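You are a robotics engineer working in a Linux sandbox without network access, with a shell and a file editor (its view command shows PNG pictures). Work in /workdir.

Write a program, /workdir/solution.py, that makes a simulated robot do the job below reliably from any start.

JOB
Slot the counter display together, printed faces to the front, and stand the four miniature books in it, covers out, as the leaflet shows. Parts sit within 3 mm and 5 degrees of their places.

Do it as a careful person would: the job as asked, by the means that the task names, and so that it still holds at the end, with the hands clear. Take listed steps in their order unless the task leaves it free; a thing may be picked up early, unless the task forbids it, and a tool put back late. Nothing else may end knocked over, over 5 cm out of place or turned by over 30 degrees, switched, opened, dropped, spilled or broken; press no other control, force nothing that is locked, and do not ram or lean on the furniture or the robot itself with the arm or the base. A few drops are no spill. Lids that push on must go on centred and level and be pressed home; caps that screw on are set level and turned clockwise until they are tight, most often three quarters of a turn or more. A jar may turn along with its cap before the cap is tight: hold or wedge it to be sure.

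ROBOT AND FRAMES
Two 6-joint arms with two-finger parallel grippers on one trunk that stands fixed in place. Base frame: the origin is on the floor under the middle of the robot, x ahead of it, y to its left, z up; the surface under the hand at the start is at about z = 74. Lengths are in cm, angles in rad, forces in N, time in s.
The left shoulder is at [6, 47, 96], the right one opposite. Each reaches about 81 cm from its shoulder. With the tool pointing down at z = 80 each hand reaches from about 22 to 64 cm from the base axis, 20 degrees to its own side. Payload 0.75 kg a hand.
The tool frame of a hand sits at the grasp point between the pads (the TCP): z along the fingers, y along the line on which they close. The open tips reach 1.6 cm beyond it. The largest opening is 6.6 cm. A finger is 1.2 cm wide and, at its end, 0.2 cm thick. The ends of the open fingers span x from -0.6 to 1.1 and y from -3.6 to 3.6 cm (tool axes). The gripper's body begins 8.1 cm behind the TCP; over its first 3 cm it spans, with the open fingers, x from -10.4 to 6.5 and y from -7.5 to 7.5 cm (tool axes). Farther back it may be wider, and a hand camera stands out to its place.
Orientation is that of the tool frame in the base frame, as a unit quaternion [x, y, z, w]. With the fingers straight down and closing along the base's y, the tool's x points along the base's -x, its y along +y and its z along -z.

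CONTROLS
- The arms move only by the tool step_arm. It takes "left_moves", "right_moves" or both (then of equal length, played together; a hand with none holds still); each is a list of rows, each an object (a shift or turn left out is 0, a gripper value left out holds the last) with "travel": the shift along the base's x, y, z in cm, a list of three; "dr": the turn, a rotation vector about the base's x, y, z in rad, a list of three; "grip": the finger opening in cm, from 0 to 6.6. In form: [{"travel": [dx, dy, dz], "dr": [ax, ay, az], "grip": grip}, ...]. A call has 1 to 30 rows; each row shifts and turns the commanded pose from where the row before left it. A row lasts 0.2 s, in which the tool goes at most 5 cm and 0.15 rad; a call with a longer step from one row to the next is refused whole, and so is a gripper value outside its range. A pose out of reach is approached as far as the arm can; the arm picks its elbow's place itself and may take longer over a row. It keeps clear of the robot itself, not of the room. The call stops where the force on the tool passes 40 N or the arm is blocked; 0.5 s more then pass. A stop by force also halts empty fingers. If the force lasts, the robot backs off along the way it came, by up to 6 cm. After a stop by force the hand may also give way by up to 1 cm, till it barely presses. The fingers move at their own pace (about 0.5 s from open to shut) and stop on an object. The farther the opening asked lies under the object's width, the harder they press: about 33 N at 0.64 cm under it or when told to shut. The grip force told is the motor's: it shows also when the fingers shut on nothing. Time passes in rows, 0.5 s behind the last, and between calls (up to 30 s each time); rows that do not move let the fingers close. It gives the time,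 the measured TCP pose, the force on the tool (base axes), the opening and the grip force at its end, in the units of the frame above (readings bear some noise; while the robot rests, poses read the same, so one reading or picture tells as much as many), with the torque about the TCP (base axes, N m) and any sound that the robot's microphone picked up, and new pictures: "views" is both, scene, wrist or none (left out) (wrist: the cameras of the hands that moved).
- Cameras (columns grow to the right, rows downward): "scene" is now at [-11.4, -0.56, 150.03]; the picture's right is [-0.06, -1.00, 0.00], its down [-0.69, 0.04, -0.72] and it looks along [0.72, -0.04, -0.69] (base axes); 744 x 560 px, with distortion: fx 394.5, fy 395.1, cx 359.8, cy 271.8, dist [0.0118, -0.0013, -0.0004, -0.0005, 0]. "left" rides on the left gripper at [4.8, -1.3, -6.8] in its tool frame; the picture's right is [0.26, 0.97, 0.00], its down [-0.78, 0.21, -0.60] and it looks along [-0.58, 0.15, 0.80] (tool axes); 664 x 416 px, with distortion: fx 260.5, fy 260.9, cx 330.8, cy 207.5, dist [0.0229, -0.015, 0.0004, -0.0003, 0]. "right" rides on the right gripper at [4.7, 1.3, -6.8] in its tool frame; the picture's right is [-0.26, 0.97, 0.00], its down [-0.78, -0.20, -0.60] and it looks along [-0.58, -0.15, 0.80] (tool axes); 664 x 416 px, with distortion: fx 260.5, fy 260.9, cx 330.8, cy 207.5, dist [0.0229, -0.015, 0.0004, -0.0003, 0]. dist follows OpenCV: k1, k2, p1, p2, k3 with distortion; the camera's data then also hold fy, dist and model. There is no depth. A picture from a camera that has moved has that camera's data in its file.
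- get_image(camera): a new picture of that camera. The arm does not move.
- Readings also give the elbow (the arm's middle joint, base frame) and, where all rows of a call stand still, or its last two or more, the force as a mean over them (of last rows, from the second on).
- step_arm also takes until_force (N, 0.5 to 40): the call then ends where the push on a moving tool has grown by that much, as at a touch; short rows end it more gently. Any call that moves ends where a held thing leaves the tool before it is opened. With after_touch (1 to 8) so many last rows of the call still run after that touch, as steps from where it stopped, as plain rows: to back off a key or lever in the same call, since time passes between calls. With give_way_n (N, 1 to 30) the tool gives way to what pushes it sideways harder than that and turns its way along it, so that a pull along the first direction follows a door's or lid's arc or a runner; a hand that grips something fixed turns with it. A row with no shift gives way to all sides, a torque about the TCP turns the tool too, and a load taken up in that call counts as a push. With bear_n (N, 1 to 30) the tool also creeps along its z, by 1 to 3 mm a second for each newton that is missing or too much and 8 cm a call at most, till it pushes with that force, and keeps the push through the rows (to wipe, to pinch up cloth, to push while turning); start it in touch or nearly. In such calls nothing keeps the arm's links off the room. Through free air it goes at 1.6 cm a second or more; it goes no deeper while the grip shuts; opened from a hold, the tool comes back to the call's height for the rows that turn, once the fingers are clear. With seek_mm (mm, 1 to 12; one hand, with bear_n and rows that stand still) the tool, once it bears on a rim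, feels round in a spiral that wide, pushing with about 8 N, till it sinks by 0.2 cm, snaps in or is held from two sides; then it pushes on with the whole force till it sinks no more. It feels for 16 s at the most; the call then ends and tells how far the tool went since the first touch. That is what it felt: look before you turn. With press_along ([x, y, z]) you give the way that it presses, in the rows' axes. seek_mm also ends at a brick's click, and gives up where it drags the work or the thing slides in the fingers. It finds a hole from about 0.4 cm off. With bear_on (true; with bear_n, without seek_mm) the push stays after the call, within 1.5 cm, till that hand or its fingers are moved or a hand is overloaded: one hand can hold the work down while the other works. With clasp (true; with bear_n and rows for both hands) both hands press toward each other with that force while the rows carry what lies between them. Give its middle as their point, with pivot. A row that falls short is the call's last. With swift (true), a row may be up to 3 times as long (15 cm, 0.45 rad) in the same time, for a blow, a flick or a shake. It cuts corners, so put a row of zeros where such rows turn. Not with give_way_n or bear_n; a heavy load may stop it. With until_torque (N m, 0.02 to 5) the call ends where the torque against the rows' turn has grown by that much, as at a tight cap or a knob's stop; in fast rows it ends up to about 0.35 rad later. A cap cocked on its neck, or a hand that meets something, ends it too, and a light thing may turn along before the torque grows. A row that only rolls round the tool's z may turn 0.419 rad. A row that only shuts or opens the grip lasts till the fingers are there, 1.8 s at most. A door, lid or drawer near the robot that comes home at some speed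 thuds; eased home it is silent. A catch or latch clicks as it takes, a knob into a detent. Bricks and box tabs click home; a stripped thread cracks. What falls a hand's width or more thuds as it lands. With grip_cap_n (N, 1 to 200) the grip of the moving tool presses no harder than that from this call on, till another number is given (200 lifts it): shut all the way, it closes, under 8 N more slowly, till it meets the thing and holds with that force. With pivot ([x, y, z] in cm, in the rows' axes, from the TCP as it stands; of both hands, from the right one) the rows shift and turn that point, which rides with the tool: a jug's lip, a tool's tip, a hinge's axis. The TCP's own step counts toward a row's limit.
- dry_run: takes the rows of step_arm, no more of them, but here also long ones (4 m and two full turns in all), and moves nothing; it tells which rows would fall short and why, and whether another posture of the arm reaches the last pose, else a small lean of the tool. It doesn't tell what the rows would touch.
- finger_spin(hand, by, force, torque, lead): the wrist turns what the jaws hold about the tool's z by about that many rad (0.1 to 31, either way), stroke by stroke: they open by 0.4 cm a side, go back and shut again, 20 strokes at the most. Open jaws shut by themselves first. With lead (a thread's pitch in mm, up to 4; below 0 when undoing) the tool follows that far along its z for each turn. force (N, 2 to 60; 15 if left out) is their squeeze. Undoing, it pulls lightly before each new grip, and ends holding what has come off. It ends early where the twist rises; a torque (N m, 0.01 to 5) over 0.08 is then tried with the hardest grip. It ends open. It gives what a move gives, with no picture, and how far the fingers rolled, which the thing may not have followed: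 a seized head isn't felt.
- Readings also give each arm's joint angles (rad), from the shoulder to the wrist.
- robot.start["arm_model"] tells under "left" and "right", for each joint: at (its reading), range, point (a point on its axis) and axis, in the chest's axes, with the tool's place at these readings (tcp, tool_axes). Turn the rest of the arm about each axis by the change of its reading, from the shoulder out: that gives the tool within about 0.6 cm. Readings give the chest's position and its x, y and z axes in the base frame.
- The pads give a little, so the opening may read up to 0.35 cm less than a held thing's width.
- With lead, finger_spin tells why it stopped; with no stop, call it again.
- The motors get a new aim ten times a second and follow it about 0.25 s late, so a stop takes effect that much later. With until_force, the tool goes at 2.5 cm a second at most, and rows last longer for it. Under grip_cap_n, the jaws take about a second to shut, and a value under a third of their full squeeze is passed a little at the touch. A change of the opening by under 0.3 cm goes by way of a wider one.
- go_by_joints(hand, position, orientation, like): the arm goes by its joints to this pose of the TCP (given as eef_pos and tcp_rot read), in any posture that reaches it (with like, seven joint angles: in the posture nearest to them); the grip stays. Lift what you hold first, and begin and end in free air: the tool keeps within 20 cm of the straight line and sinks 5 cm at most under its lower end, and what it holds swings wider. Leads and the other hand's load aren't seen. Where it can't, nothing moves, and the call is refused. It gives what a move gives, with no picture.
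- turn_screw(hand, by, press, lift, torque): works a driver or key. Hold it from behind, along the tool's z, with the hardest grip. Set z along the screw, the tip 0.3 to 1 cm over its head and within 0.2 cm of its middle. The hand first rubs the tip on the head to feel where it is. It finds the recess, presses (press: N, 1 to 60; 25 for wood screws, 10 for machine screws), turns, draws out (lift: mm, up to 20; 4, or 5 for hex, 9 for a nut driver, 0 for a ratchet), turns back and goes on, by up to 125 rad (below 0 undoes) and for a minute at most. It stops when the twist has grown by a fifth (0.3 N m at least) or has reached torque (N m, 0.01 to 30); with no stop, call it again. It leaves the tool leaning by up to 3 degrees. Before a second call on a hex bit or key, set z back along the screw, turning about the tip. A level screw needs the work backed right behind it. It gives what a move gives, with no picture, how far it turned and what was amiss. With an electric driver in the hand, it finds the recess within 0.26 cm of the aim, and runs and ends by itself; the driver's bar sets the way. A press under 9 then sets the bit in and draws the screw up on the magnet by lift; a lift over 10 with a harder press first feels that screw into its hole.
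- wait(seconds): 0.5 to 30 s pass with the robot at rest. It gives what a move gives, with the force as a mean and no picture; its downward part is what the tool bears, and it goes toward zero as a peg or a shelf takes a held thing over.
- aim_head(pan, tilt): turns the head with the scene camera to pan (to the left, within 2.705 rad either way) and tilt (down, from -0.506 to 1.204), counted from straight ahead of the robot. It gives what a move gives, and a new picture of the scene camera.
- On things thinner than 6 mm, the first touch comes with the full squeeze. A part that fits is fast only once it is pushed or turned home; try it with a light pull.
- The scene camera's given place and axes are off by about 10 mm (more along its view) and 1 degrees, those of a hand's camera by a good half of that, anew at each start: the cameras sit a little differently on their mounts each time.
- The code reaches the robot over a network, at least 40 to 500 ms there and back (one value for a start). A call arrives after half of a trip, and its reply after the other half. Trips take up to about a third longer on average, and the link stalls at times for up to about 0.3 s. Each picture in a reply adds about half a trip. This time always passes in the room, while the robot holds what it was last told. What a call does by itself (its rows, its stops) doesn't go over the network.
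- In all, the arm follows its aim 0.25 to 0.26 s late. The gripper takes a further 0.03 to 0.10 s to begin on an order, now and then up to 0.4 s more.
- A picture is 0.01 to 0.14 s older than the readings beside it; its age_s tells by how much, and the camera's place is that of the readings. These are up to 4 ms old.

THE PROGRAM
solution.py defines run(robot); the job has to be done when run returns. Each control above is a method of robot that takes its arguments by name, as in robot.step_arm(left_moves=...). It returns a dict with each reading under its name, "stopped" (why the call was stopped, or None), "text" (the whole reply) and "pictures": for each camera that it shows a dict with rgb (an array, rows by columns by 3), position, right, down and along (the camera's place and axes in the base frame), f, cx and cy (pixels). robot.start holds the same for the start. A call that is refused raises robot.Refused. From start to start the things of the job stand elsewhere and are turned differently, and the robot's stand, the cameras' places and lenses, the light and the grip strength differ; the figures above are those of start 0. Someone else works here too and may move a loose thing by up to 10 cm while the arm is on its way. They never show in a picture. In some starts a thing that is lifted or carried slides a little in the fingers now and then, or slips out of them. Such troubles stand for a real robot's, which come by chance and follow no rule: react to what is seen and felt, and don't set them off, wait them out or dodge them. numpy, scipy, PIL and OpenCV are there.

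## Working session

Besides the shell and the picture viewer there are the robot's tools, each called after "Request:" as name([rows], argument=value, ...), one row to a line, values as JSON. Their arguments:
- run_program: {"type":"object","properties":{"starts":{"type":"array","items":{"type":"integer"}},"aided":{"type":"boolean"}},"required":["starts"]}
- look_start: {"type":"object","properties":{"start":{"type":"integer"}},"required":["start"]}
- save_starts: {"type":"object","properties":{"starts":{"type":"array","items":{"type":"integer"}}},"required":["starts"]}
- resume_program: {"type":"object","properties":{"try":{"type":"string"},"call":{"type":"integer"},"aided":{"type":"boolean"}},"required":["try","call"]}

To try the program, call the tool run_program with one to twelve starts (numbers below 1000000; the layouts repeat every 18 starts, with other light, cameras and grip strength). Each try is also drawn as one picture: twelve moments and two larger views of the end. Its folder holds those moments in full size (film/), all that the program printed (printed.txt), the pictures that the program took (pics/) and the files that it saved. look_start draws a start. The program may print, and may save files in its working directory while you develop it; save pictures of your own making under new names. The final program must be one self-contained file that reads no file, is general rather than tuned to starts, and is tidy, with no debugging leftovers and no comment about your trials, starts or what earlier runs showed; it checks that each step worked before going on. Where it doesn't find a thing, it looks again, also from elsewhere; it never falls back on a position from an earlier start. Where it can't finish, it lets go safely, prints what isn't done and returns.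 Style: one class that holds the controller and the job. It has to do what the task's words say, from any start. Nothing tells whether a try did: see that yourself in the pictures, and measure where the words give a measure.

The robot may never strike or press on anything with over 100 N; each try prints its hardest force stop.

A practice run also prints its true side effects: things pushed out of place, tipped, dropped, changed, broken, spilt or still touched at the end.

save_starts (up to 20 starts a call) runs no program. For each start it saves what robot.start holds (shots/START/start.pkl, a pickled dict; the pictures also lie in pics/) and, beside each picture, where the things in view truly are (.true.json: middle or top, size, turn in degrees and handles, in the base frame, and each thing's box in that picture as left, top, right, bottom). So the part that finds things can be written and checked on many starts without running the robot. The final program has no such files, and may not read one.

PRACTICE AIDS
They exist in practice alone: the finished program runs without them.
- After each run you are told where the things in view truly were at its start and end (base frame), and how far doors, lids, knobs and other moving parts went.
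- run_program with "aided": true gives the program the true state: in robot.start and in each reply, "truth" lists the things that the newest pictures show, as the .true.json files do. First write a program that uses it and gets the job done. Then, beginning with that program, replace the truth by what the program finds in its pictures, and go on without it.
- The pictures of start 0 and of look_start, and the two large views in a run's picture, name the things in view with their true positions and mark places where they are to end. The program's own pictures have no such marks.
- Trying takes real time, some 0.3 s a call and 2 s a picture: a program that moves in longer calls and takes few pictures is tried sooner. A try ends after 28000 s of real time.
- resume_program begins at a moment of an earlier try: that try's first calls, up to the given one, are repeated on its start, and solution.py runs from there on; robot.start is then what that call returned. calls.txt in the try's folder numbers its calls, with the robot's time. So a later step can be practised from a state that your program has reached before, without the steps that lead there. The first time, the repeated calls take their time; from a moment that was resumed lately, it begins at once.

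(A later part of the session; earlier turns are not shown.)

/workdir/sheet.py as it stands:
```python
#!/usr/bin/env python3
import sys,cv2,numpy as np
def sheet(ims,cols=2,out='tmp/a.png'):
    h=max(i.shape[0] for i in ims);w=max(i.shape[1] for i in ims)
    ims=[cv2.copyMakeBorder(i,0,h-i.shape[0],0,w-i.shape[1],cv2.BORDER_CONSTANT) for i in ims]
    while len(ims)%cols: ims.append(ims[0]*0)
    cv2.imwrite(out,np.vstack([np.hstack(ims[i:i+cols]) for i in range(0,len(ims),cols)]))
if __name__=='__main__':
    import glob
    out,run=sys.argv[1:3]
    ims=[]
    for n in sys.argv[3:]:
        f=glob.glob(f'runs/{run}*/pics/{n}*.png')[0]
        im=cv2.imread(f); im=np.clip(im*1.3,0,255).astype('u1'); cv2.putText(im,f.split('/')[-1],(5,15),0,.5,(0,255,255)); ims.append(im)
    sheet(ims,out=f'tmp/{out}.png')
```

```bash
cd /workdir && sed -n 95,255p src/a_geom.py; cat src/f_plan.py
```

```text
    paints are those of the front and of the back, and a function that gives
    the paint of the wall between two points of the outline."""
    outline = [tuple(point) for point in outline]
    sides = list(zip(outline, outline[1:] + outline[:1]))
    faces, edges = [], []
    cuts = sorted({x for x, _ in outline})
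    for a, b in zip(cuts, cuts[1:]):
        spans = [np.interp([a, b], *zip(*sorted(side))) for side in sides
                 if min(side)[0] <= a and max(side)[0] >= b]
        low, high = sorted(spans, key=sum)
        strip = [(a, low[0]), (b, low[1]), (b, high[1]), (a, high[0])]
        faces.append(([(x, front, z) for x, z in strip], paints[0]))
        faces.append(([(x, back, z) for x, z in strip[::-1]], paints[1]))
    for p, q in sides:
        wall = [(p[0], front, p[1]), (p[0], back, p[1]), (q[0], back, q[1]), (q[0], front, q[1])]
        faces.append((wall, paints[2](p, q)))
        edges += [(wall[0], wall[3]), (wall[1], wall[2]), (wall[0], wall[1])]
    return faces, edges


def block(xs, ys, zs, paint, front=None, left=None):
    outline = [(xs[0], zs[0]), (xs[1], zs[0]), (xs[1], zs[1]), (xs[0], zs[1])]
    walls = lambda p, q: left if left and p[0] == q[0] == xs[0] else paint
    return prism(outline, *ys, (front or paint, front or paint, walls))


def card(outline, paint, back=None):
    return prism(outline, -0.15, 0.15, (paint, back or paint, lambda p, q: "rim"))


def solid(pieces, boxes=None, dots=(), dot_paints=None, marks=None, title=None):
    """Faces for casting rays, points along the edges for fitting, boxes to keep clear of.

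    marks are spots, their normal and two paints: they show the first paint,
    and the spots that lie opposite show the second.  title are lettered spots on the same face."""
    quads = np.array([quad for faces, _ in pieces for quad, _ in faces], float)
    normals = np.cross(quads[:, 2] - quads[:, 0], quads[:, 3] - quads[:, 1])
    areas = np.linalg.norm(normals, axis=1) / 2
    points, ways, order, line = [], [], [], []
    for number, (a, b) in enumerate(np.array([e for _, edges in pieces for e in edges], float)):
        length = np.linalg.norm(b - a)
        count = int(max(1, length // SPACING))
        points.append(a + np.outer((np.arange(count) + 0.5) / count, b - a))
        ways.append(np.tile((b - a) / length, (count, 1)))
        order.append(np.arange(count) - count // 2)
        line.append(np.full(count, number))
    printed = sum(map(len, points))
    angles = np.arange(16) * np.pi / 8
    for x, z in dots:
        points.append(np.c_[x + 0.55 * np.cos(angles), np.full(16, -0.151), z + 0.55 * np.sin(angles)])
        ways.append(np.c_[-np.sin(angles), np.zeros(16), np.cos(angles)])
        order.append(np.arange(16))
        line.append(np.full(16, len(line)))
    points, order = np.vstack(points), np.concatenate(order)
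    printed = np.arange(len(points)) >= printed
    low, high = quads.min((0, 1)), quads.max((0, 1))
    return Record(
        quads=quads, normals=normals / (2 * areas[:, None]), areas=areas,
        paints=np.array([PAINTS[paint] for faces, _ in pieces for _, paint in faces]),
        points=points, ways=np.vstack(ways), order=order, line=np.concatenate(line),
        printed=printed, dot_paints=dot_paints, marks=marks, title=title, low=low, high=high,
        boxes=np.array(boxes or [(low, high)], float), rim=points[(order % 8 == 0) & ~printed])


def cross_panel(height, slot, paint, rows, dot):
    outline = [(-9, 0)]
    for x in (-7.5, 7.5):
        outline += [(x - 0.33, 0), (x - 0.18, 0.15), (x - 0.18, slot),
                    (x + 0.18, slot), (x + 0.18, 0.15), (x + 0.33, 0)]
    outline += [(9, 0), (9, height - 0.4), (8.6, height), (-8.6, height), (-9, height - 0.4)]
    dots = [(x, height - 1.6 - 3 * row) for x in np.linspace(-6.5, 6.5, 7) for row in range(rows)]
    return solid([card(outline, paint, "plain")], dots=dots, dot_paints=(dot, paint))


def make_shapes():
    groove = [(-10, 0), (10, 0), (10, 2)]
    for x in (7.5, -7.5):
        groove += [(x + 0.33, 2), (x + 0.18, 1.85), (x + 0.18, 0.6),
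                   (x - 0.18, 0.6), (x - 0.18, 1.85), (x - 0.33, 2)]
    groove.append((-10, 2))
    walls = lambda p, q: ("plinth" if {p[1], q[1]} <= {0, 2} else "bevel" if 2 in (p[1], q[1]) else "slot")
    side = [(-5.8, 0), (5.8, 0), (6, 0.2), (6, 15.2), (5.8, 15.4), (4.15, 15.4), (3.98, 15.23),
            (3.98, 9.9), (3.62, 9.9), (3.62, 15.23), (3.45, 15.4), (-0.45, 9.35), (-0.62, 9.18),
            (-0.62, 5.95), (-0.98, 5.95), (-0.98, 9.18), (-1.15, 9.35), (-4.2, 5.0), (-4.37, 4.83),
            (-4.37, 3.2), (-4.73, 3.2), (-4.73, 4.83), (-4.9, 5.0), (-6, 5.0), (-6, 0.2)]
    sign = [(-7.5, 2), (7.5, 2), (7.5, 6.8), (7.15, 7.65), (6.3, 8), (-6.3, 8), (-7.15, 7.65), (-7.5, 6.8)]

    def rails(x, y, long, gap, top, across=True):
        spans = [(-gap / 2 - 0.4, -gap / 2), (gap / 2, gap / 2 + 0.4)]
        if across:
            return [block((x - long, x + long), (y + a, y + b), (BOARD, top), "wood") for a, b in spans]
        return [block((x + a, x + b), (y - long, y + long), (BOARD, top), "wood") for a, b in spans]

    shapes = {
        "plinth": solid([prism(groove, -6.06, 6.06, ("plinth", "plinth", walls)),
                         block((-10, 10), (-7.3, -6.06), (0, 2), "plinth"),
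                         block((-10, 10), (6.06, 7.3), (0, 2), "plinth"),
                         block((-6, 6), (-7.32, -7.3), (0.45, 1.55), "gold")],
                        marks=(corners(np.linspace(-5, 5, 11), [-7.33], [0.85, 1.15]), (0, -1, 0), "gold", "plinth")),
        "step": solid([block((-7.2, 7.2), (-2, 2), (0, 6), "step")]),
        "back": cross_panel(17, 8.5, "pink", 5, "spot"),
        "middle": cross_panel(8.8, 4.55, "teal", 3, "dot"),
        "lip": cross_panel(3.6, 1.8, "pink", 1, "dot"),
        "header": solid([card(sign, "gold", "plain"),
                         block((-3.5, 3.5), (-0.45, -0.18), (0, 2.8), "clip"),
                         (block((-3.5, 3.5), (0.18, 0.45), (0, 2.8), "clip")[0], [])]),
        "side holder": solid([block((-10, 10), (-13.5, 13.5), (0, BOARD), "wood")]
                             + rails(-3.5, 6, 5, 0.38, 2.2, False) + rails(3.5, 6, 5, 0.38, 2.2, False),
                             [((-10, -13.5, 0), (10, 13.5, BOARD)), ((-4.2, 1, 0), (4.2, 11, 2.2))]),
        "cross holder": solid([block((-10, 10), (-15, 15), (0, BOARD), "wood")]
                              + rails(0, -13, 6, 0.38, 2) + rails(0, 0.5, 2.5, 1.0, 2)
                              + rails(0, 6.8, 6, 0.38, 2) + rails(0, 12.2, 6, 0.38, 2),
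                              [((-10, -15, 0), (10, 15, BOARD)), ((-6, -13.7, 0), (6, -12.3, 2)),
                               ((-6, -0.5, 0), (6, 13, 2))]),
    }
    stairs = [((x, -0.15, 0), (6, 0.15, z)) for x, z in
              ((-6, 5), (-4.2, 6.4), (-3.2, 7.9), (-2.2, 9.4), (-0.45, 10.9), (0.5, 12.4), (1.5, 13.9), (2.5, 15.4))]
    shapes["left side"] = shapes["right side"] = solid([card(side, "violet")], stairs)
    for book in BOOKS:
        spine = corners([-2.81], [-0.5, 0, 0.5], np.linspace(1, 7.2, 8))
        shapes[book] = solid([block((-2.8, 2.8), (-1.1, 1.1), (0, 8.2), "pages", book, book)],
                             marks=(spine, (-1, 0, 0), book, "pages"),
                             title=corners([-2.81], np.linspace(-0.5, 0.5, 5), np.linspace(4.6, 7.4, 15)))
    return shapes


def finger_points(gap, sign):
    """The corners of a finger's blade and of its root, in the tool's axes."""
    blade = [(0.78, 0, 1.73), (-0.2, 0, 1.73), (0.78, 0.22, 1.73), (-0.2, 0.22, 1.73),
             (1.64, 0.43, -2.5), (1.64, 2.03, -2.5), (-1.73, 0.43, -2.5), (-1.73, 2.03, -2.5)]
    root = [(x, y, z) for x, z in ((1.7, -2.5), (2.75, -3.5), (2.95, -4.6), (2.7, -6.2), (2.0, -8.1),
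                                   (-1.73, -2.5), (-2.64, -5), (-2.64, -8.1))
            for y in (0.43 - 0.1 * (z + 2.5), 2.2 - 0.25 * max(z + 2.5, -3))]
    return [(np.array(part) + [0, gap / 2, 0]) * [1, sign, 1] for part in (blade, root)]


def finger_shape(gap):
    """The three edges of each finger that its own camera sees in outline."""
    lines = [((0.78, 0, 1.735), (-0.197, 0, 1.735), 0.25, 0.75, 5),
             ((-0.197, 0, 1.735), (-2.638, 0.68, -5), 0.06, 0.8, 20),
             ((0.781, 0.216, 1.735), (1.642, 2.035, -2.5), 0.06, 0.8, 20)]
    points, ways, inner = [], [], []
    for sign in (1, -1):
        for a, b, first, last, count in lines:
            along = np.linspace(first, last, count)[:, None]
            spots = (np.add(a, along * np.subtract(b, a)) + [0, gap / 2, 0]) * [1, sign, 1]
            points.append(spots)
            ways.append(np.tile(np.subtract(b, a) * [1, sign, 1], (count, 1)))
            inner.append(np.c_[np.full(count, 0.2), np.full(count, sign * (gap / 2 + 0.4)), spots[:, 2] - 0.6])
    line = np.concatenate([np.full(len(spots), number) for number, spots in enumerate(points)])
    return np.vstack(points), np.vstack(ways), np.vstack(inner), line


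def corners(xs, ys, zs):
    return np.array([(x, y, z) for x in xs for y in ys for z in zs], float)


HAND_BOXES = np.array([[(-2.4, -7.5, -11.2), (2.4, 7.5, -8.1)],
                       [(-3, -3.5, -22), (3, 3.5, -11)],
                       [(-10.6, -2.3, -15.5), (-3, 2.3, -9.8)],
                       [(2.4, -2.5, -9.0), (6.5, 2.5, -6.5)]])


# ---------------------------------------------------------------- the display

DOWN = turn(y=180)
TIP = 1.73
SIDES = ("left side", "right side")
CROSSES = ("back", "middle", "lip")
CARDS = SIDES + CROSSES + ("header",)
HOLDERS = ("cross holder", "side holder")
STANDS = HOLDERS + ("plinth",)
RANGES = {"cross holder": (-60, 0), "side holder": (-5, 52), "plinth": (-40, 40)}
ORDER = SIDES + ("step",) + CROSSES + ("header",) + BOOKS

# Where the cards wait, in their holder's axes.
RACKS = {
    "left side": ("side holder", shift(3.5, 6, BOARD) @ turn(z=90)),
    "right side": ("side holder", shift(-3.5, 6, BOARD) @ turn(z=90)),
    "lip": ("cross holder", shift(0, -13, BOARD)),
    "header": ("cross holder", shift(0, 0.5, BOARD)),
    "middle": ("cross holder", shift(0, 6.8, BOARD)),
    "back": ("cross holder", shift(0, 12.2, BOARD)),
}
SHELF = shift(0, -6.5, BOARD)

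# Where the leaflet puts each part, in the plinth's axes.
SEATS = {
    "left side": shift(-7.5, 0, 0.6) @ turn(z=90), "right side": shift(7.5, 0, 0.6) @ turn(z=90),
    "step": shift(0, 1.5, 2), "back": shift(0, 3.8, 2), "middle": shift(0, -0.8, 2), "lip": shift(0, -4.58, 2),
    "header": shift(0, 3.8, 17),
    "red": shift(-3.6, 1.5, 8), "green": shift(3.6, 1.5, 8),
    "yellow": shift(-3.6, -2.67, 2), "blue": shift(3.6, -2.67, 2),
}

# The heights over its seat at which each part comes to a narrow place.
GATES = {"left side": (1.4,), "right side": (1.4,), "step": (14.0,),
         "back": (14.0, 8.5, 5.45), "middle": (7.95, 6.0, 4.55, 3.4), "lip": (3.6, 1.8),
         "header": (2.0,), "red": (2.8,), "green": (2.8,), "yellow": (3.6,), "blue": (3.6,)}

# How closely each part is lined up before it goes in, along and across.
SLACKS = {**dict.fromkeys(SIDES, (0.13, 0.08)), "step": (0.1, 0.12), **dict.fromkeys(CROSSES, (0.11, 0.09)),
          "header": (0.15, 0.07), **dict.fromkeys(BOOKS, (0.15, 0.2))}

# How high over its seat a part may be let go, where the hand has no room lower down.
DROPS = {"middle": 1.5}

# The fingers' opening for taking each part, and for letting it go.
OPENINGS = {**dict.fromkeys(CARDS, (2.2, 1.2)), **dict.fromkeys(SIDES, (2.2, 2.2)),
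            **dict.fromkeys(BOOKS, (6.6, 6.35)), "step": (6.2, 5.0)}
APPROACH = 5.0
LIFT = shift(z=2.8)
WORK_YAW = -148
SUPPORT = 6.5

# The tilts about x and y in which a fallen book is searched for, and those in which one can be laid down.
TUMBLES = [tilts for tilts in product(range(0, 180, 30), range(-90, 91, 30)) if any(tilts)]
RESTS = ((0, 0), (90, 0), (-90, 0), (0, 90), (0, -90))

# How far poses may be off before a picture is looked at.
MOUNT_DOUBT = spread(0.5, 0.5, 0.9, 0.45, 0.45, 0.45)
HAND_DOUBT = spread(0.25, 0.25, 0.25, 0.6, 0.6, 0.6)
STAND_DOUBT = spread(0.35, 0.35, 0.01, 0.03, 0.03, 1.3)
SMALL_DOUBT = spread(0.4, 0.4, 0.02, 0.1, 0.1, 4)
FALLEN_DOUBT = spread(0.4, 0.4, 0.4, 4, 4, 4)
RACK_DOUBT = spread(0.3, 0.06, 0.02, 2.5, 0.1, 0.5)
SEAT_DOUBT = spread(0.01, 0.01, 0.01, 0.3, 0.05, 0.05)
NUDGE_DOUBT = spread(0.05, 0.05, 0.01, 0.05, 0.05, 0.7)
LEANING_DOUBT = spread(0.03, 0.02, 0.02, 1.5, 0.1, 0.1)
LANDING_DOUBT = spread(0.12, 0.05, 0.7, 1.5, 1.0, 0.3)
HOLD_DOUBT = spread(0.25, 0.05, 0.25, 1.5, 2.5, 1.5)
CLAMP_DOUBT = spread(0.25, 0.02, 0.25, 0.5, 2.5, 0.5)


def pinch(tip, tilt, flip, lean=0.0, across=0.0):
    """The tool's pose on a part, with the fingertips at tip.

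    The fingers close along the part's y, turned by across about z.  tilt takes
    the hand to the side in the fingers' plane, and lean takes it out of that plane."""
    return shift(*tip) @ turn(z=across) @ turn(x=lean) @ turn(y=tilt) @ DOWN @ turn(z=180 * flip) @ shift(z=-TIP)


def grasps(name, shape):
    """The ways to hold a part, each with its cost, the tool's pose for taking it and that for carrying it.

    A card that is taken with a lean straightens up between the fingers.  The
    header is best held with the camera on its printed side."""
    top = shape.high[2]
    if name in SIDES:
        ways = [(abs(tilt) / 25, (3.2 - tilt / 80, 0, 11.2), tilt, 0, 0) for tilt in range(-50, 11, 10)]
    elif name in BOOKS:
        ways = [(abs(tilt - 35) / 20 + 6 * (1.7 - depth), (0, 0, top - depth), tilt, 0, -90)
                for tilt in (25, 30, 35, 45, 55) for depth in (1.7, 1.25)]
    elif name == "step":
        ways = [(tilt / 25 + abs(x) / 3 + 2.3 - depth, (x, 0, top - depth), tilt, 0, 0)
                for tilt in (0, 10, 20, 30) for x in (2, 0, -2, -4) for depth in (2.3, 1.6)]
    else:
        depths = {lean: 2.2 if top > 10 and lean < 6 else 1.4 for lean in ((0, 5, 10, 15) if top > 8 else (0,))}
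        ways = [(tilt / 30 + abs(x) / 3 + lean / 3, (x, 0, top - depth), tilt, lean, 0)
                for tilt in (0, 10, 20, 30, 45, 60) for x in (0, -3, 3, 6) for lean, depth in depths.items()]
    flips = (0.7, 0.0) if name == "header" else (0.0, 0.33)
    return sorted([(cost + flips[flip], pinch(tip, tilt, flip, lean, across), pinch(tip, tilt, flip, 0, across))
                   for cost, tip, tilt, lean, across in ways for flip in (0, 1)], key=lambda way: way[0])


def all_round(shape):
    """The tool's poses for holding a book from any side, across its width or its thickness."""
    return [pinch((0, 0, shape.high[2] / 2 + 2.2 * np.cos(tilt * DEG)), tilt, flip, 0, across) @ shift(z=0.4)
            for tilt, flip, across in product(range(-180, 180, 15), (0, 1), (-90, 0))]


def finger_skin(gap):
    """Points along the fingers' edges, in the tool's axes."""
    points = []
    for sign in (1, -1):
        blade, root = finger_points(gap, sign)
        share = np.linspace(0, 1, 7)[:, None, None]
        points += [(blade[:4] * (1 - share) + blade[[4, 6, 5, 7]] * share).reshape(-1, 3), root]
    return np.vstack(points)


HAND_SKIN = np.vstack([box_skin(low, high, 2.2) for low, high in HAND_BOXES])


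def clearance(poses, points, boxes, floor=TABLE_Z, most=4.0):
    """For each pose, how near points that ride on it come to the boxes or the floor."""
    poses = np.reshape(poses, (-1, 4, 4))
    middle = (points.min(0) + points.max(0)) / 2
    radius = np.linalg.norm(points - middle, axis=1).max()
    least = np.minimum((poses[:, 2, :3] @ points.T).min(1) + poses[:, 2, 3] - floor, most)
    if not boxes:
        return least
    places, lows, highs = map(np.array, zip(*boxes))
    local = (poses[:, :3] @ np.append(middle, 1) - places[:, None, :3, 3]) @ places[:, :3, :3]
    bounds = np.linalg.norm(local - np.clip(local, lows[:, None], highs[:, None]), axis=2) - radius
    for number in np.argsort(bounds.min(1)):
        near = bounds[number] < least
        if near.any():
            least[near] = np.minimum(least[near], box_distance(poses[near], points, boxes[number]))
    return least


def forearm_room(arm, angles, boxes):
    """For rows of angles, how near the forearm comes to the boxes."""
    return clearance(forward(arm, angles)[1][2], np.linspace(arm.points[2], arm.points[4], 8), boxes, most=7.5) - 3.5


def joint_line(arm, start, end, pace):
    """Joint angles along a straight line in joint space, eased at both ends, its start left out."""
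    poses = forward(arm, np.linspace(start, end, 7))[0]
    steps = np.abs([difference(b, a) for a, b in zip(poses, poses[1:])])
    length = 6 * max(np.linalg.norm(steps[:, :3], axis=1).max(), 28 * np.linalg.norm(steps[:, 3:], axis=1).max())
    count = int(max(length, 20 * np.abs(end - start).max()) / pace) + 3
    speeds = np.minimum(np.minimum(np.arange(count), np.arange(count)[::-1]) * 0.4 + 0.3, 1)
    return start + np.outer(np.cumsum(speeds) / speeds.sum(), end - start)
```

```bash
cd /workdir && python3 sheet.py a 035_start173 207 208 210 211 215 216 221 222
```

```text
(no output)
```

View /workdir/tmp/a.png

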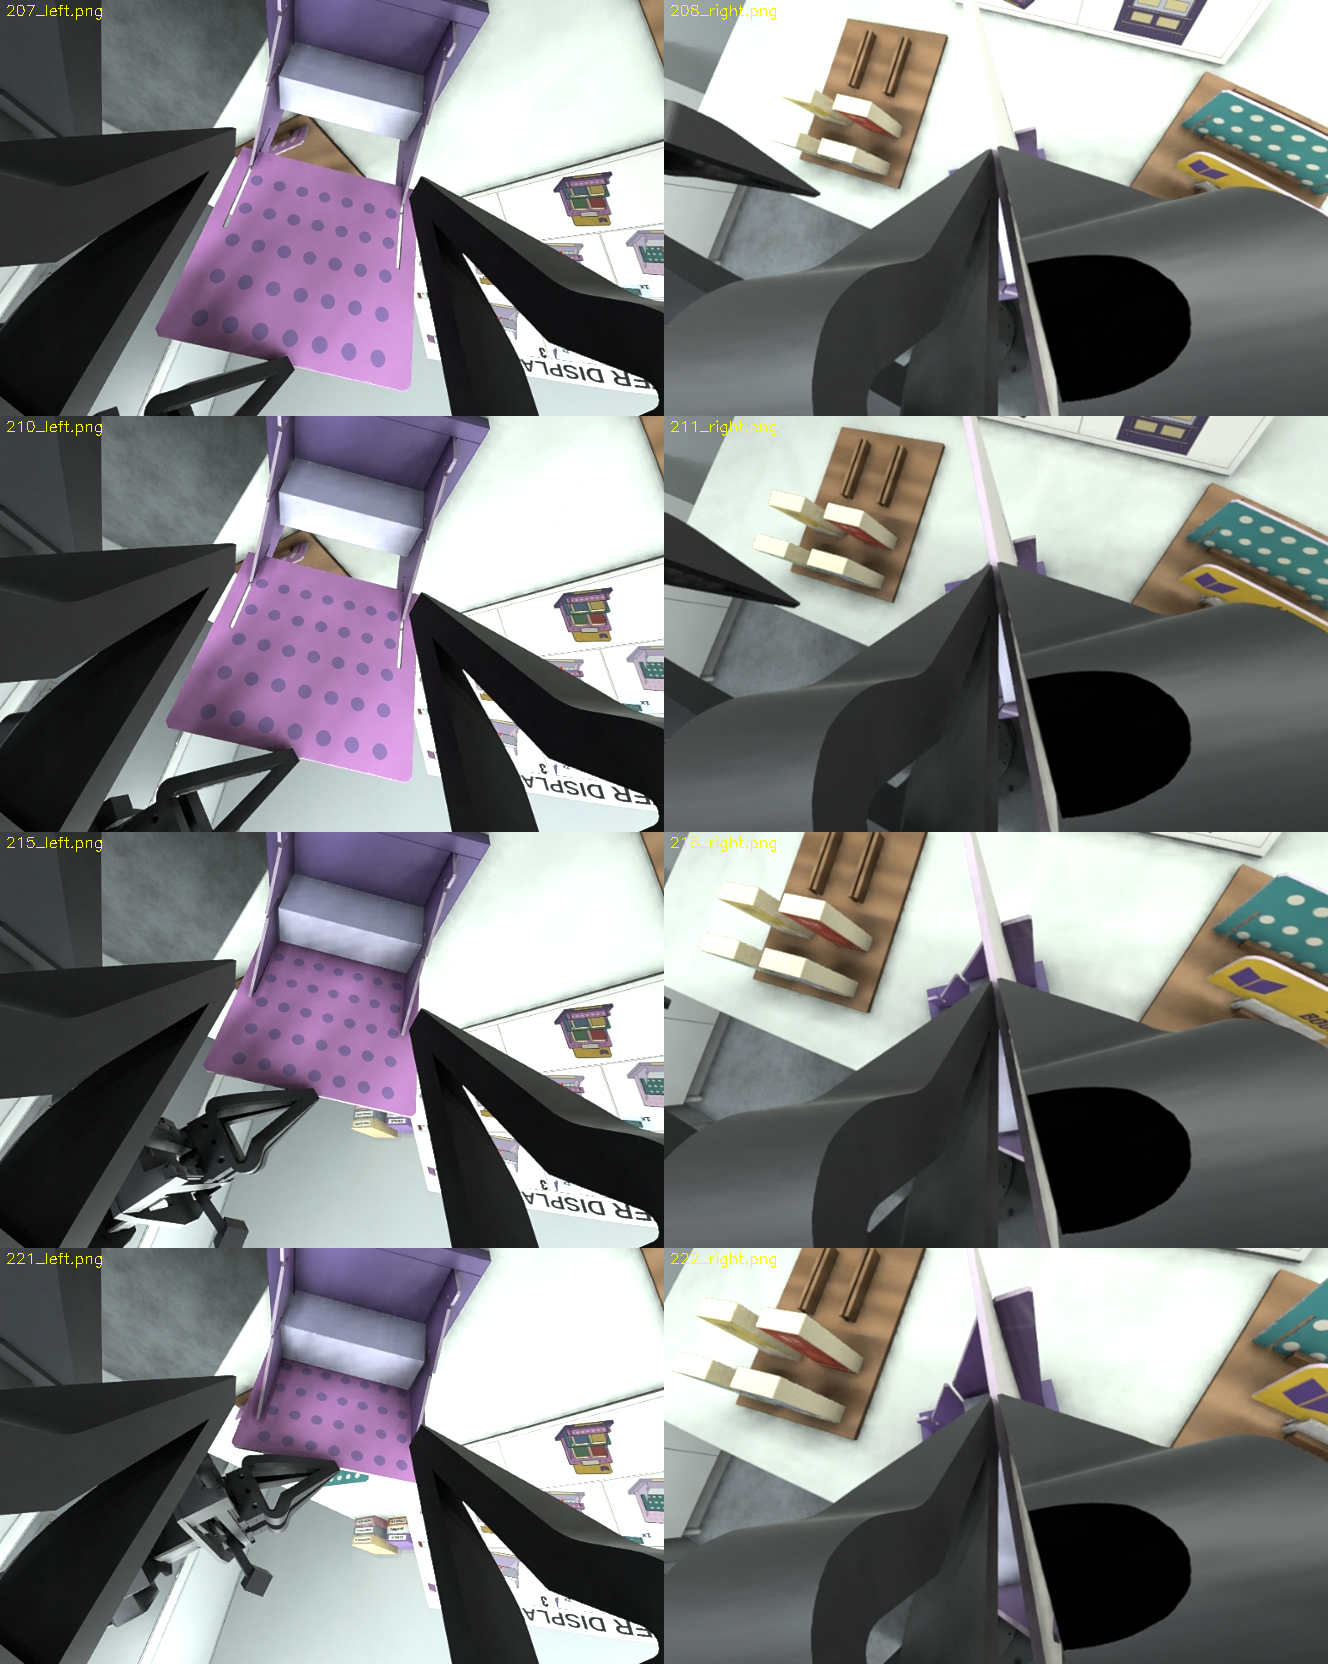

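```bash
cd /workdir && cat src/c_fit.py | sed -n 60,154p; cat harness.py | cut -c1-240; cat t60.py | cut -c1-240
```

```text
    places, worth = edge_peaks(view, pixels, steps[4:-4], score)
    _, line, count = np.unique(edges.line, return_inverse=True, return_counts=True)
    return Record(name=edges.name, slopes=slopes, steps=steps[4:-4], score=score, places=places,
                  worth=worth, weight=1 / np.sqrt(1 + count[line] / 4))


def rough_step(sights, step, offset, doubt, random):
    """Adds to a step, within doubt, what puts most edge points on edges, by ever narrower sampling."""
    rows = [np.abs(sight.slopes @ doubt).max(1) > 0.1 for sight in sights]
    parts = [(sight.slopes[chosen], sight.score[chosen].astype(np.float32), sight.weight[chosen], sight.steps)
             for sight, chosen in zip(sights, rows) if chosen.any()]
    if not parts:
        return step
    _, sizes, modes = np.linalg.svd(np.vstack([part[0] for part in parts]) @ doubt, full_matrices=False)
    modes = modes[sizes / np.sqrt(sum(map(np.sum, rows))) > 0.25]
    if not len(modes):
        return step
    doubt = doubt @ modes.T

    def merit(draws, root):
        total = -0.5 * ((draws + offset @ modes.T) ** 2).sum(1)
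        for slopes, score, weight, steps in parts:
            stride = steps[1] - steps[0]
            blur = np.clip(0.3 * np.median(np.linalg.norm(slopes @ doubt @ root, axis=1)), 0.7, 5) / stride
            wide = cv2.GaussianBlur(cv2.dilate(score, np.ones((1, 2 * int(blur) + 1))), (6 * int(blur) + 3, 1), blur)
            columns = ((slopes @ doubt @ draws.T + (slopes @ step - steps[0])[:, None]) / stride).astype(np.float32)
            lines = np.repeat(np.arange(len(score), dtype=np.float32)[:, None], len(draws), 1)
            total += weight @ cv2.remap(wide, columns, lines, cv2.INTER_LINEAR)
        return total

    ends = [np.zeros(len(modes))]
    for width in (1.4, 0.9, 0.4):
        mean, root = ends[0], np.eye(len(modes)) * width
        for _ in range(3 + len(modes)):
            draws = mean + random.standard_normal((40 + 50 * len(modes), len(modes))) @ root.T
            draws[0] = mean
            best = draws[np.argsort(-merit(draws, root))[:6 + 3 * len(modes)]]
            mean = best[:len(best) // 2].mean(0)
            root = np.linalg.cholesky(0.8 * np.cov(best.T).reshape(len(modes), -1) + 0.2 * root @ root.T)
        ends.append(mean)
    return step + doubt @ ends[np.argmax(merit(np.array(ends), 0 * root))]


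def fine_step(sights, offset, sigma, widths):
    """The least-squares step onto the nearest edges, and its covariance."""
    slopes, places, worth, weight = (np.concatenate([getattr(sight, key) for sight in sights])
                                     for key in ("slopes", "places", "worth", "weight"))
    slopes = slopes * sigma
    step = np.zeros(len(sigma))
    for width in widths:
        share = worth * np.exp(-0.5 * ((places - (slopes @ step)[:, None]) / width) ** 2)
        share /= share.sum(1, keepdims=True) + 0.08
        trust = (share * worth).sum(1) * weight ** 2 / (0.6 * width) ** 2
        aim = (share * places).sum(1) / (share.sum(1) + 1e-9)
        normal = slopes.T @ (slopes * trust[:, None]) + np.eye(len(sigma))
        step = np.linalg.solve(normal, slopes.T @ (trust * aim) - offset)
    return step * sigma, np.linalg.inv(normal) * np.outer(sigma, sigma)


def fit(frames, views, wanted, free, rough=(1.0, 0.4), pitch=7):
    """Moves the free frames till the wanted things lie on their edges in the pictures.

    free gives each frame's standard deviations about its own axes.  The result
    tells for each thing how many edge points should show, and what share does,
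    in all pictures together and in the best one."""
    sigma = np.concatenate([np.maximum(free[name], 1e-6) for name in free])
    first = {name: frames[name].pose for name in free}
    moved, covariance = np.zeros(len(sigma)), np.diag(sigma ** 2)
    random = np.random.default_rng(0)
    stages = list(rough) + [(2.0, 1.6, 1.3, 1.1), (1.2, 1.0, 0.8, 0.8), (0.8, 0.7, 0.7)]
    for stage in stages:
        doubt = np.diag(sigma) * (stage if np.isscalar(stage) else 0)
        sights = [measure(frames, view, wanted, free, doubt, pitch * (1.5 if np.isscalar(stage) else 1))
                  for view in views]
        sights = [sight for sight in sights if sight]
        if not sights:
            nothing = dict.fromkeys(wanted, 0)
            return Record(count=nothing, share=nothing, best=nothing, sigma=free)
        if np.isscalar(stage):
            step = np.zeros(len(sigma))
            for own in np.arange(len(sigma)).reshape(-1, 6):
                step = rough_step(sights, step, (moved / sigma)[own] * stage, doubt[:, own], random)
        else:
            step, covariance = fine_step(sights, moved / sigma, sigma, stage)
        moved += step
        for name, six in zip(free, moved.reshape(-1, 6)):
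            frames[name].pose = first[name] @ twist(six)
    result = Record(count={}, share={}, best={}, sigma=dict(zip(free, np.sqrt(np.diag(covariance)).reshape(-1, 6))))
    worths = [(sight.worth * (np.abs(sight.places - (sight.slopes @ step)[:, None]) < 1.3)).max(1) for sight in sights]
    for name in wanted:
        counts = np.array([np.sum(sight.name == name) for sight in sights])
        hits = np.array([np.minimum(worth[sight.name == name] / 0.4, 1).sum() for sight, worth in zip(sights, worths)])
        result.count[name], result.share[name] = counts.sum(), hits.sum() / max(counts.sum(), 1)
        result.best[name] = np.max(hits / np.maximum(counts, 25))
    return result
import sys, pickle, glob, time, copy, os, traceback
np.set_printoptions(precision=2, suppress=True, linewidth=200)
NAMES={'display plinth':'plinth','front lip':'lip','middle panel':'middle','back panel':'back','card step':'step','header sign':'header','side panel holder':'side holder','cross panel holder':'cross holder'}
def untwist(pose): return np.concatenate([pose[:3, 3], rotvec(pose)])
REC=open('rec.pkl','wb')
def pack(r):
    r=dict(r); r['pictures']={c:dict(p,rgb=cv2.imencode('.png',p['rgb'])[1]) for c,p in (r.get('pictures') or {}).items()}
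    return r
class Tap:
    def __init__(s,robot): s.r=robot; s.start=robot.start; s.Refused=robot.Refused; s.n=0; s.last=robot.start; s.truth=[]; pickle.dump(('start',{},pack(robot.start)),REC)
    def __getattr__(s,k):
        f=getattr(s.r,k)
        def g(**kw):
            r=f(**kw); s.n+=1
            if 'left_joint angles' in r: s.last=r
            else: s.pic=r
            pickle.dump((k,kw,pack(r)),REC); REC.flush()
            if r.get('truth'): s.truth=r['truth']
            return r
        return g
LOG=open('log.txt','w'); _print=print
def log(*a):
    _print(*a,file=LOG); LOG.flush()
class Dev(Assembler):
    def __init__(s,robot):
        s.shots=0
        tap=Tap(robot)
        if robot.start['time']>0:
            ang=np.array(robot.start['left_joint angles']+robot.start['right_joint angles'])
            near=[f for f in glob.glob('/workdir/runs/*/ck_*.pkl') if abs(float(f.split('_')[-1][:-4])/robot.start['time']-1)<.05]
            f=min(near,key=lambda f:np.abs(pickle.load(open(f,'rb'))['_ang']-ang).max()); d=pickle.load(open(f,'rb'))
            print('resumed',f)
            s.__dict__.update(d); s.robot=tap; tap.n=d['_n']; s.shapes=make_shapes()
            for k,p in s.frames.items():
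                if p.shape: p.shape=s.shapes[k]
            s.note(robot.start)
        else: super().__init__(tap)
    def say(s,*a): log('[%d %.0fs]'%(s.robot.n,s.robot.last['time']),*a)
    def lite(s): return {k:frame(p.pose.copy(),p.parent,bool(p.shape)) for k,p in s.frames.items()}
    def checkpoint(s,tag):
        d={k:v for k,v in s.__dict__.items() if k not in('robot','shapes')}
        d['frames']=s.lite(); d['_n']=s.robot.n; d['_ang']=s.robot.last['left_joint angles']+s.robot.last['right_joint angles']
        pickle.dump(d,open('ck_%03d_%s_%.1f.pkl'%(s.robot.n,tag.replace(' ','-'),s.robot.last['time']),'wb'))
        s.say('== checkpoint',tag)
    def truth_of(s,name):
        c=[t for t in s.robot.truth if NAMES.get(t['name'],t['name'].split()[0])==name or (name in SIDES and t['name']=='side panel')]
        if not c: return None
        mid=s.pose(name)@shift(z=s.shapes[name].high[2]/2)
        return min(c,key=lambda t:np.linalg.norm(t['centre']-mid[:3,3]))
    def error(s,name,ref=None):
        t=s.truth_of(name)
        if not t: return '-'
        mid=s.pose(name)@shift(z=s.shapes[name].high[2]/2)
        e=mid[:3,3]-t['centre']; a=wrap(yaw_of(mid)-t['yaw']-(90 if name in SIDES+BOOKS else 0))
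        return '%s %.1f'%(e,a)
    def look(s,*c):
        views=super().look(*c)
        for v in views: v.call=s.robot.n
        return views
    def refit(s,views,names,*a,**k):
        before=s.lite(); t=time.time()
        r=super().refit(views,names,*a,**k)
        s.shots+=1
        s.say('  fit#%d'%s.shots,'+'.join(v.camera.split()[0] for v in views),' '.join('%s %d/%.2f'%(n,r.count[n],r.share[n]) for i,n in enumerate(names) if i==0 or r.count[n]>=25 and r.share[n]<.5),
              'moved',untwist(inverse(placed(before,names[0]))@s.pose(names[0]))*[1,1,1,1/DEG,1/DEG,1/DEG],'err',s.error(names[0]),'%.1fs'%(time.time()-t))
        V=[]
        for v in views:
            d={k:x for k,x in v.__dict__.items() if k not in('colours','maps','rgb','hidden')}
            d['png']=cv2.imencode('.png',v.rgb.astype('u1'))[1]; d['hid']=cv2.imencode('.png',v.hidden)[1]; V.append(d)
        pickle.dump(dict(views=V,before=before,after=s.lite(),names=names,args=(a,k),truth=s.robot.truth),open('fit_%03d.pkl'%s.shots,'wb'))
        return r
    def stock(s):
        for n in s.things(): s.say('   ',n,s.pose(n)[:3,3],round(yaw_of(s.pose(n))),'err',s.error(n),s.votes.get(n,''))
    def stroke(s,hand,start,end,point=(0,0,TIP),free=True):
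        super().stroke(hand,start,end,point,free)
        ax=s.seat(hand.held) if hand.held else end
        d=(carry(s.pose(hand.name),point)-carry(end,point))@ax[:3,:3]
        s.say('   stroke' if free else '   THRUST',hand.name[0],'miss',d,'rot',(rotvec(s.pose(hand.name)[:3,:3]@end[:3,:3].T)@ax[:3,:3]/DEG).round(1))
    def set_gap(s,hand,gap):
        super().set_gap(hand,gap); s.say('  gap',hand.name,gap,'->',hand.gap)
    def take(s,hand,name,g):
        s.say('TAKE',name,'cost %.1f tilt %.0f'%(g.cost,np.arccos(-(s.pose(name)@g.taking)[2,2])/DEG),'across %.1f'%s.span(name,g.taking)[0],'up',s.pose(name)[2,:3]); super().take(hand,name,g)
    def drag(s,path):
        s.say('DRAG',s.pose('plinth')[:2,3],round(yaw_of(s.pose('plinth'))),'to',path[-1][:2,3]); super().drag(path)
    def true_offset(s,name):
        t,p=s.truth_of(name),s.truth_of('plinth')
        if not t or not p: return '-'
        P=shift(*p['centre'])@turn(z=p['yaw'])@shift(z=-1)
        c=carry(inverse(P@SEATS[name]),t['centre'])-[0,0,s.shapes[name].high[2]/2]
        return '%s yaw %.0f tilt %s'%(c,wrap(t['yaw']+(90 if name in SIDES+BOOKS else 0)-yaw_of(P@SEATS[name])),t['tilt'])
    def report(s,name,tag):
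        o=inverse(s.seat(name))@s.pose(name); h=s.shapes[name].high[2]/2
        s.say(tag,name,'ends',*s.offsets(name),'lean %.1f'%(rotvec(o)/DEG)[0],'mid',carry(o,[0,0,h])-[0,0,h],'true',s.true_offset(name),'Fz',s.robot.last[s.worker(name).name+'_force'][2])
    def line_up(s,hand,*a):
        super().line_up(hand,*a); s.report(hand.held,' LINED')
    def slide(s,hand,pose,*a,**k):
        super().slide(hand,pose,*a,**k)
        if hand.held=="step" and s.entering("step"): s.say("   slid",*s.offsets("step"),"miss",difference(s.pose(hand.name),pose)*[1,1,1,57,57,57])
    def reckon_aim(s,hand,lag):
        a=hand.aim.copy(); super().reckon_aim(hand,lag)
        if np.abs(a-hand.aim).max()>.002: s.say("   reckon",hand.name,((hand.aim-a)*1000).round())
    def wiggle(s,hand,*a):
        super().wiggle(hand,*a); s.say('   wiggle',a[1],*(s.offsets(hand.held) if hand.held else ()))
    def push(s,hand,start,end,*a):
        r=super().push(hand,start,end,*a); s.report(hand.held,' PUSHED to %.2f'%end); return r
    def survey(s):
        if s.robot.start['time']==0:
            super().survey(); s.stock()
    def set_plinth(s):
        super().set_plinth(); s.checkpoint('plinth')
    def take_stock(s):
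        s.say('RECOVER'); super().take_stock(); s.stock()
    def check_facing(s,name):
        v=s.votes[name]; super().check_facing(name); (v==s.votes[name]).all() or s.say('  facing',name,v,s.votes[name],s.error(name),'up',s.pose(name)[2,:3])
    def put(s,hand,goal):
        s.say('PUT',hand.held,goal[:3,3],round(yaw_of(goal)),'up',goal[2,:3]); super().put(hand,goal)
    def fit_in(s,name):
        super().fit_in(name); s.report(name,'FREE fault %.2f'%s.fault(name)); s.checkpoint(name)
    def review(s):
        super().review()
        for n in BOOKS: s.report(n,'REVIEW fault %.2f'%s.fault(n))
    def withdraw(s):
        super().withdraw(); s.look('scene')
        for n in ORDER:
            if n in s.frames and s.frames[n].parent=='plinth': s.say('END',n,'fault %.2f'%s.fault(n),'true',s.true_offset(n))
"""why a fallen book cannot be reached: mock on the frames of a fit"""
from mock import *
def mock_of(run,n):
    f=load_fit(run,n); st=int(run.split('start')[1]); m=Mock(st%18)
    for k,p in f.after.items():
        if p.shape: m.frames[k]=p
    m.front=f.views[0].front; m.setbacks=1
    return m,f
def why(m,name):
    shape,pose=m.shapes[name],m.pose(name); hand=m.hands['left']; boxes=m.boxes(m.things(name))
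    grips=all_round(shape); out=[]
    for g in grips:
        T=pose@g; down=-T[2,2]
        if down<.3: continue
        poses=np.array([T,T@shift(z=-APPROACH),LIFT@T]); gap=m.span(name,g)[1]
        ang,room=m.angles_for(hand,poses)
        out.append((m.strain(hand,pose[None],g,gap,boxes)[0],down,m.span(name,g)[0],room.min(),clearance(poses,HAND_SKIN,boxes+BODY).min()-.3,clearance(poses,finger_skin(gap),boxes).min(),clearance(poses,finger_skin(gap),[]).min(),forearm_r
    out=np.array(sorted(out)); print('strain down width room hand finger floor forearm'); print(out[:8])
    t=time.time(); p=m.plan_turn(name); print('plan',p.cost,time.time()-t)
if __name__=='__main__':
    m,f=mock_of(sys.argv[1],int(sys.argv[2])); name=sys.argv[3]
    print(m.pose(name)@shift(z=4.1)); why(m,name)
    sheet([overlay(v,f.after,750,'auto',[name]) for v in f.views if measure(f.after,v,[name],{},np.zeros((0,0)),5)],2)
```

```bash
cd /workdir && cat > t70.py <<'E'
import cv2,numpy as np,glob,sys
from sheet import sheet
ims=[]
for n in sys.argv[6:]:
    f=glob.glob(f'runs/{sys.argv[1]}*/pics/{n}*.png')[0]
    x0,y0,x1,y1=map(int,sys.argv[2:6])
    im=np.clip(cv2.imread(f)*1.3,0,255).astype('u1')[y0:y1,x0:x1]
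    z=440/(x1-x0)
    im=cv2.resize(im,None,fx=z,fy=z,interpolation=cv2.INTER_CUBIC); cv2.putText(im,f.split('/')[-1],(5,15),0,.5,(0,255,255)); ims.append(im)
sheet(ims,3)
E
python3 t70.py 035_start173 180 60 460 300 218 221 245 248 275 278 304 337 369
```

```text
(no output)
```

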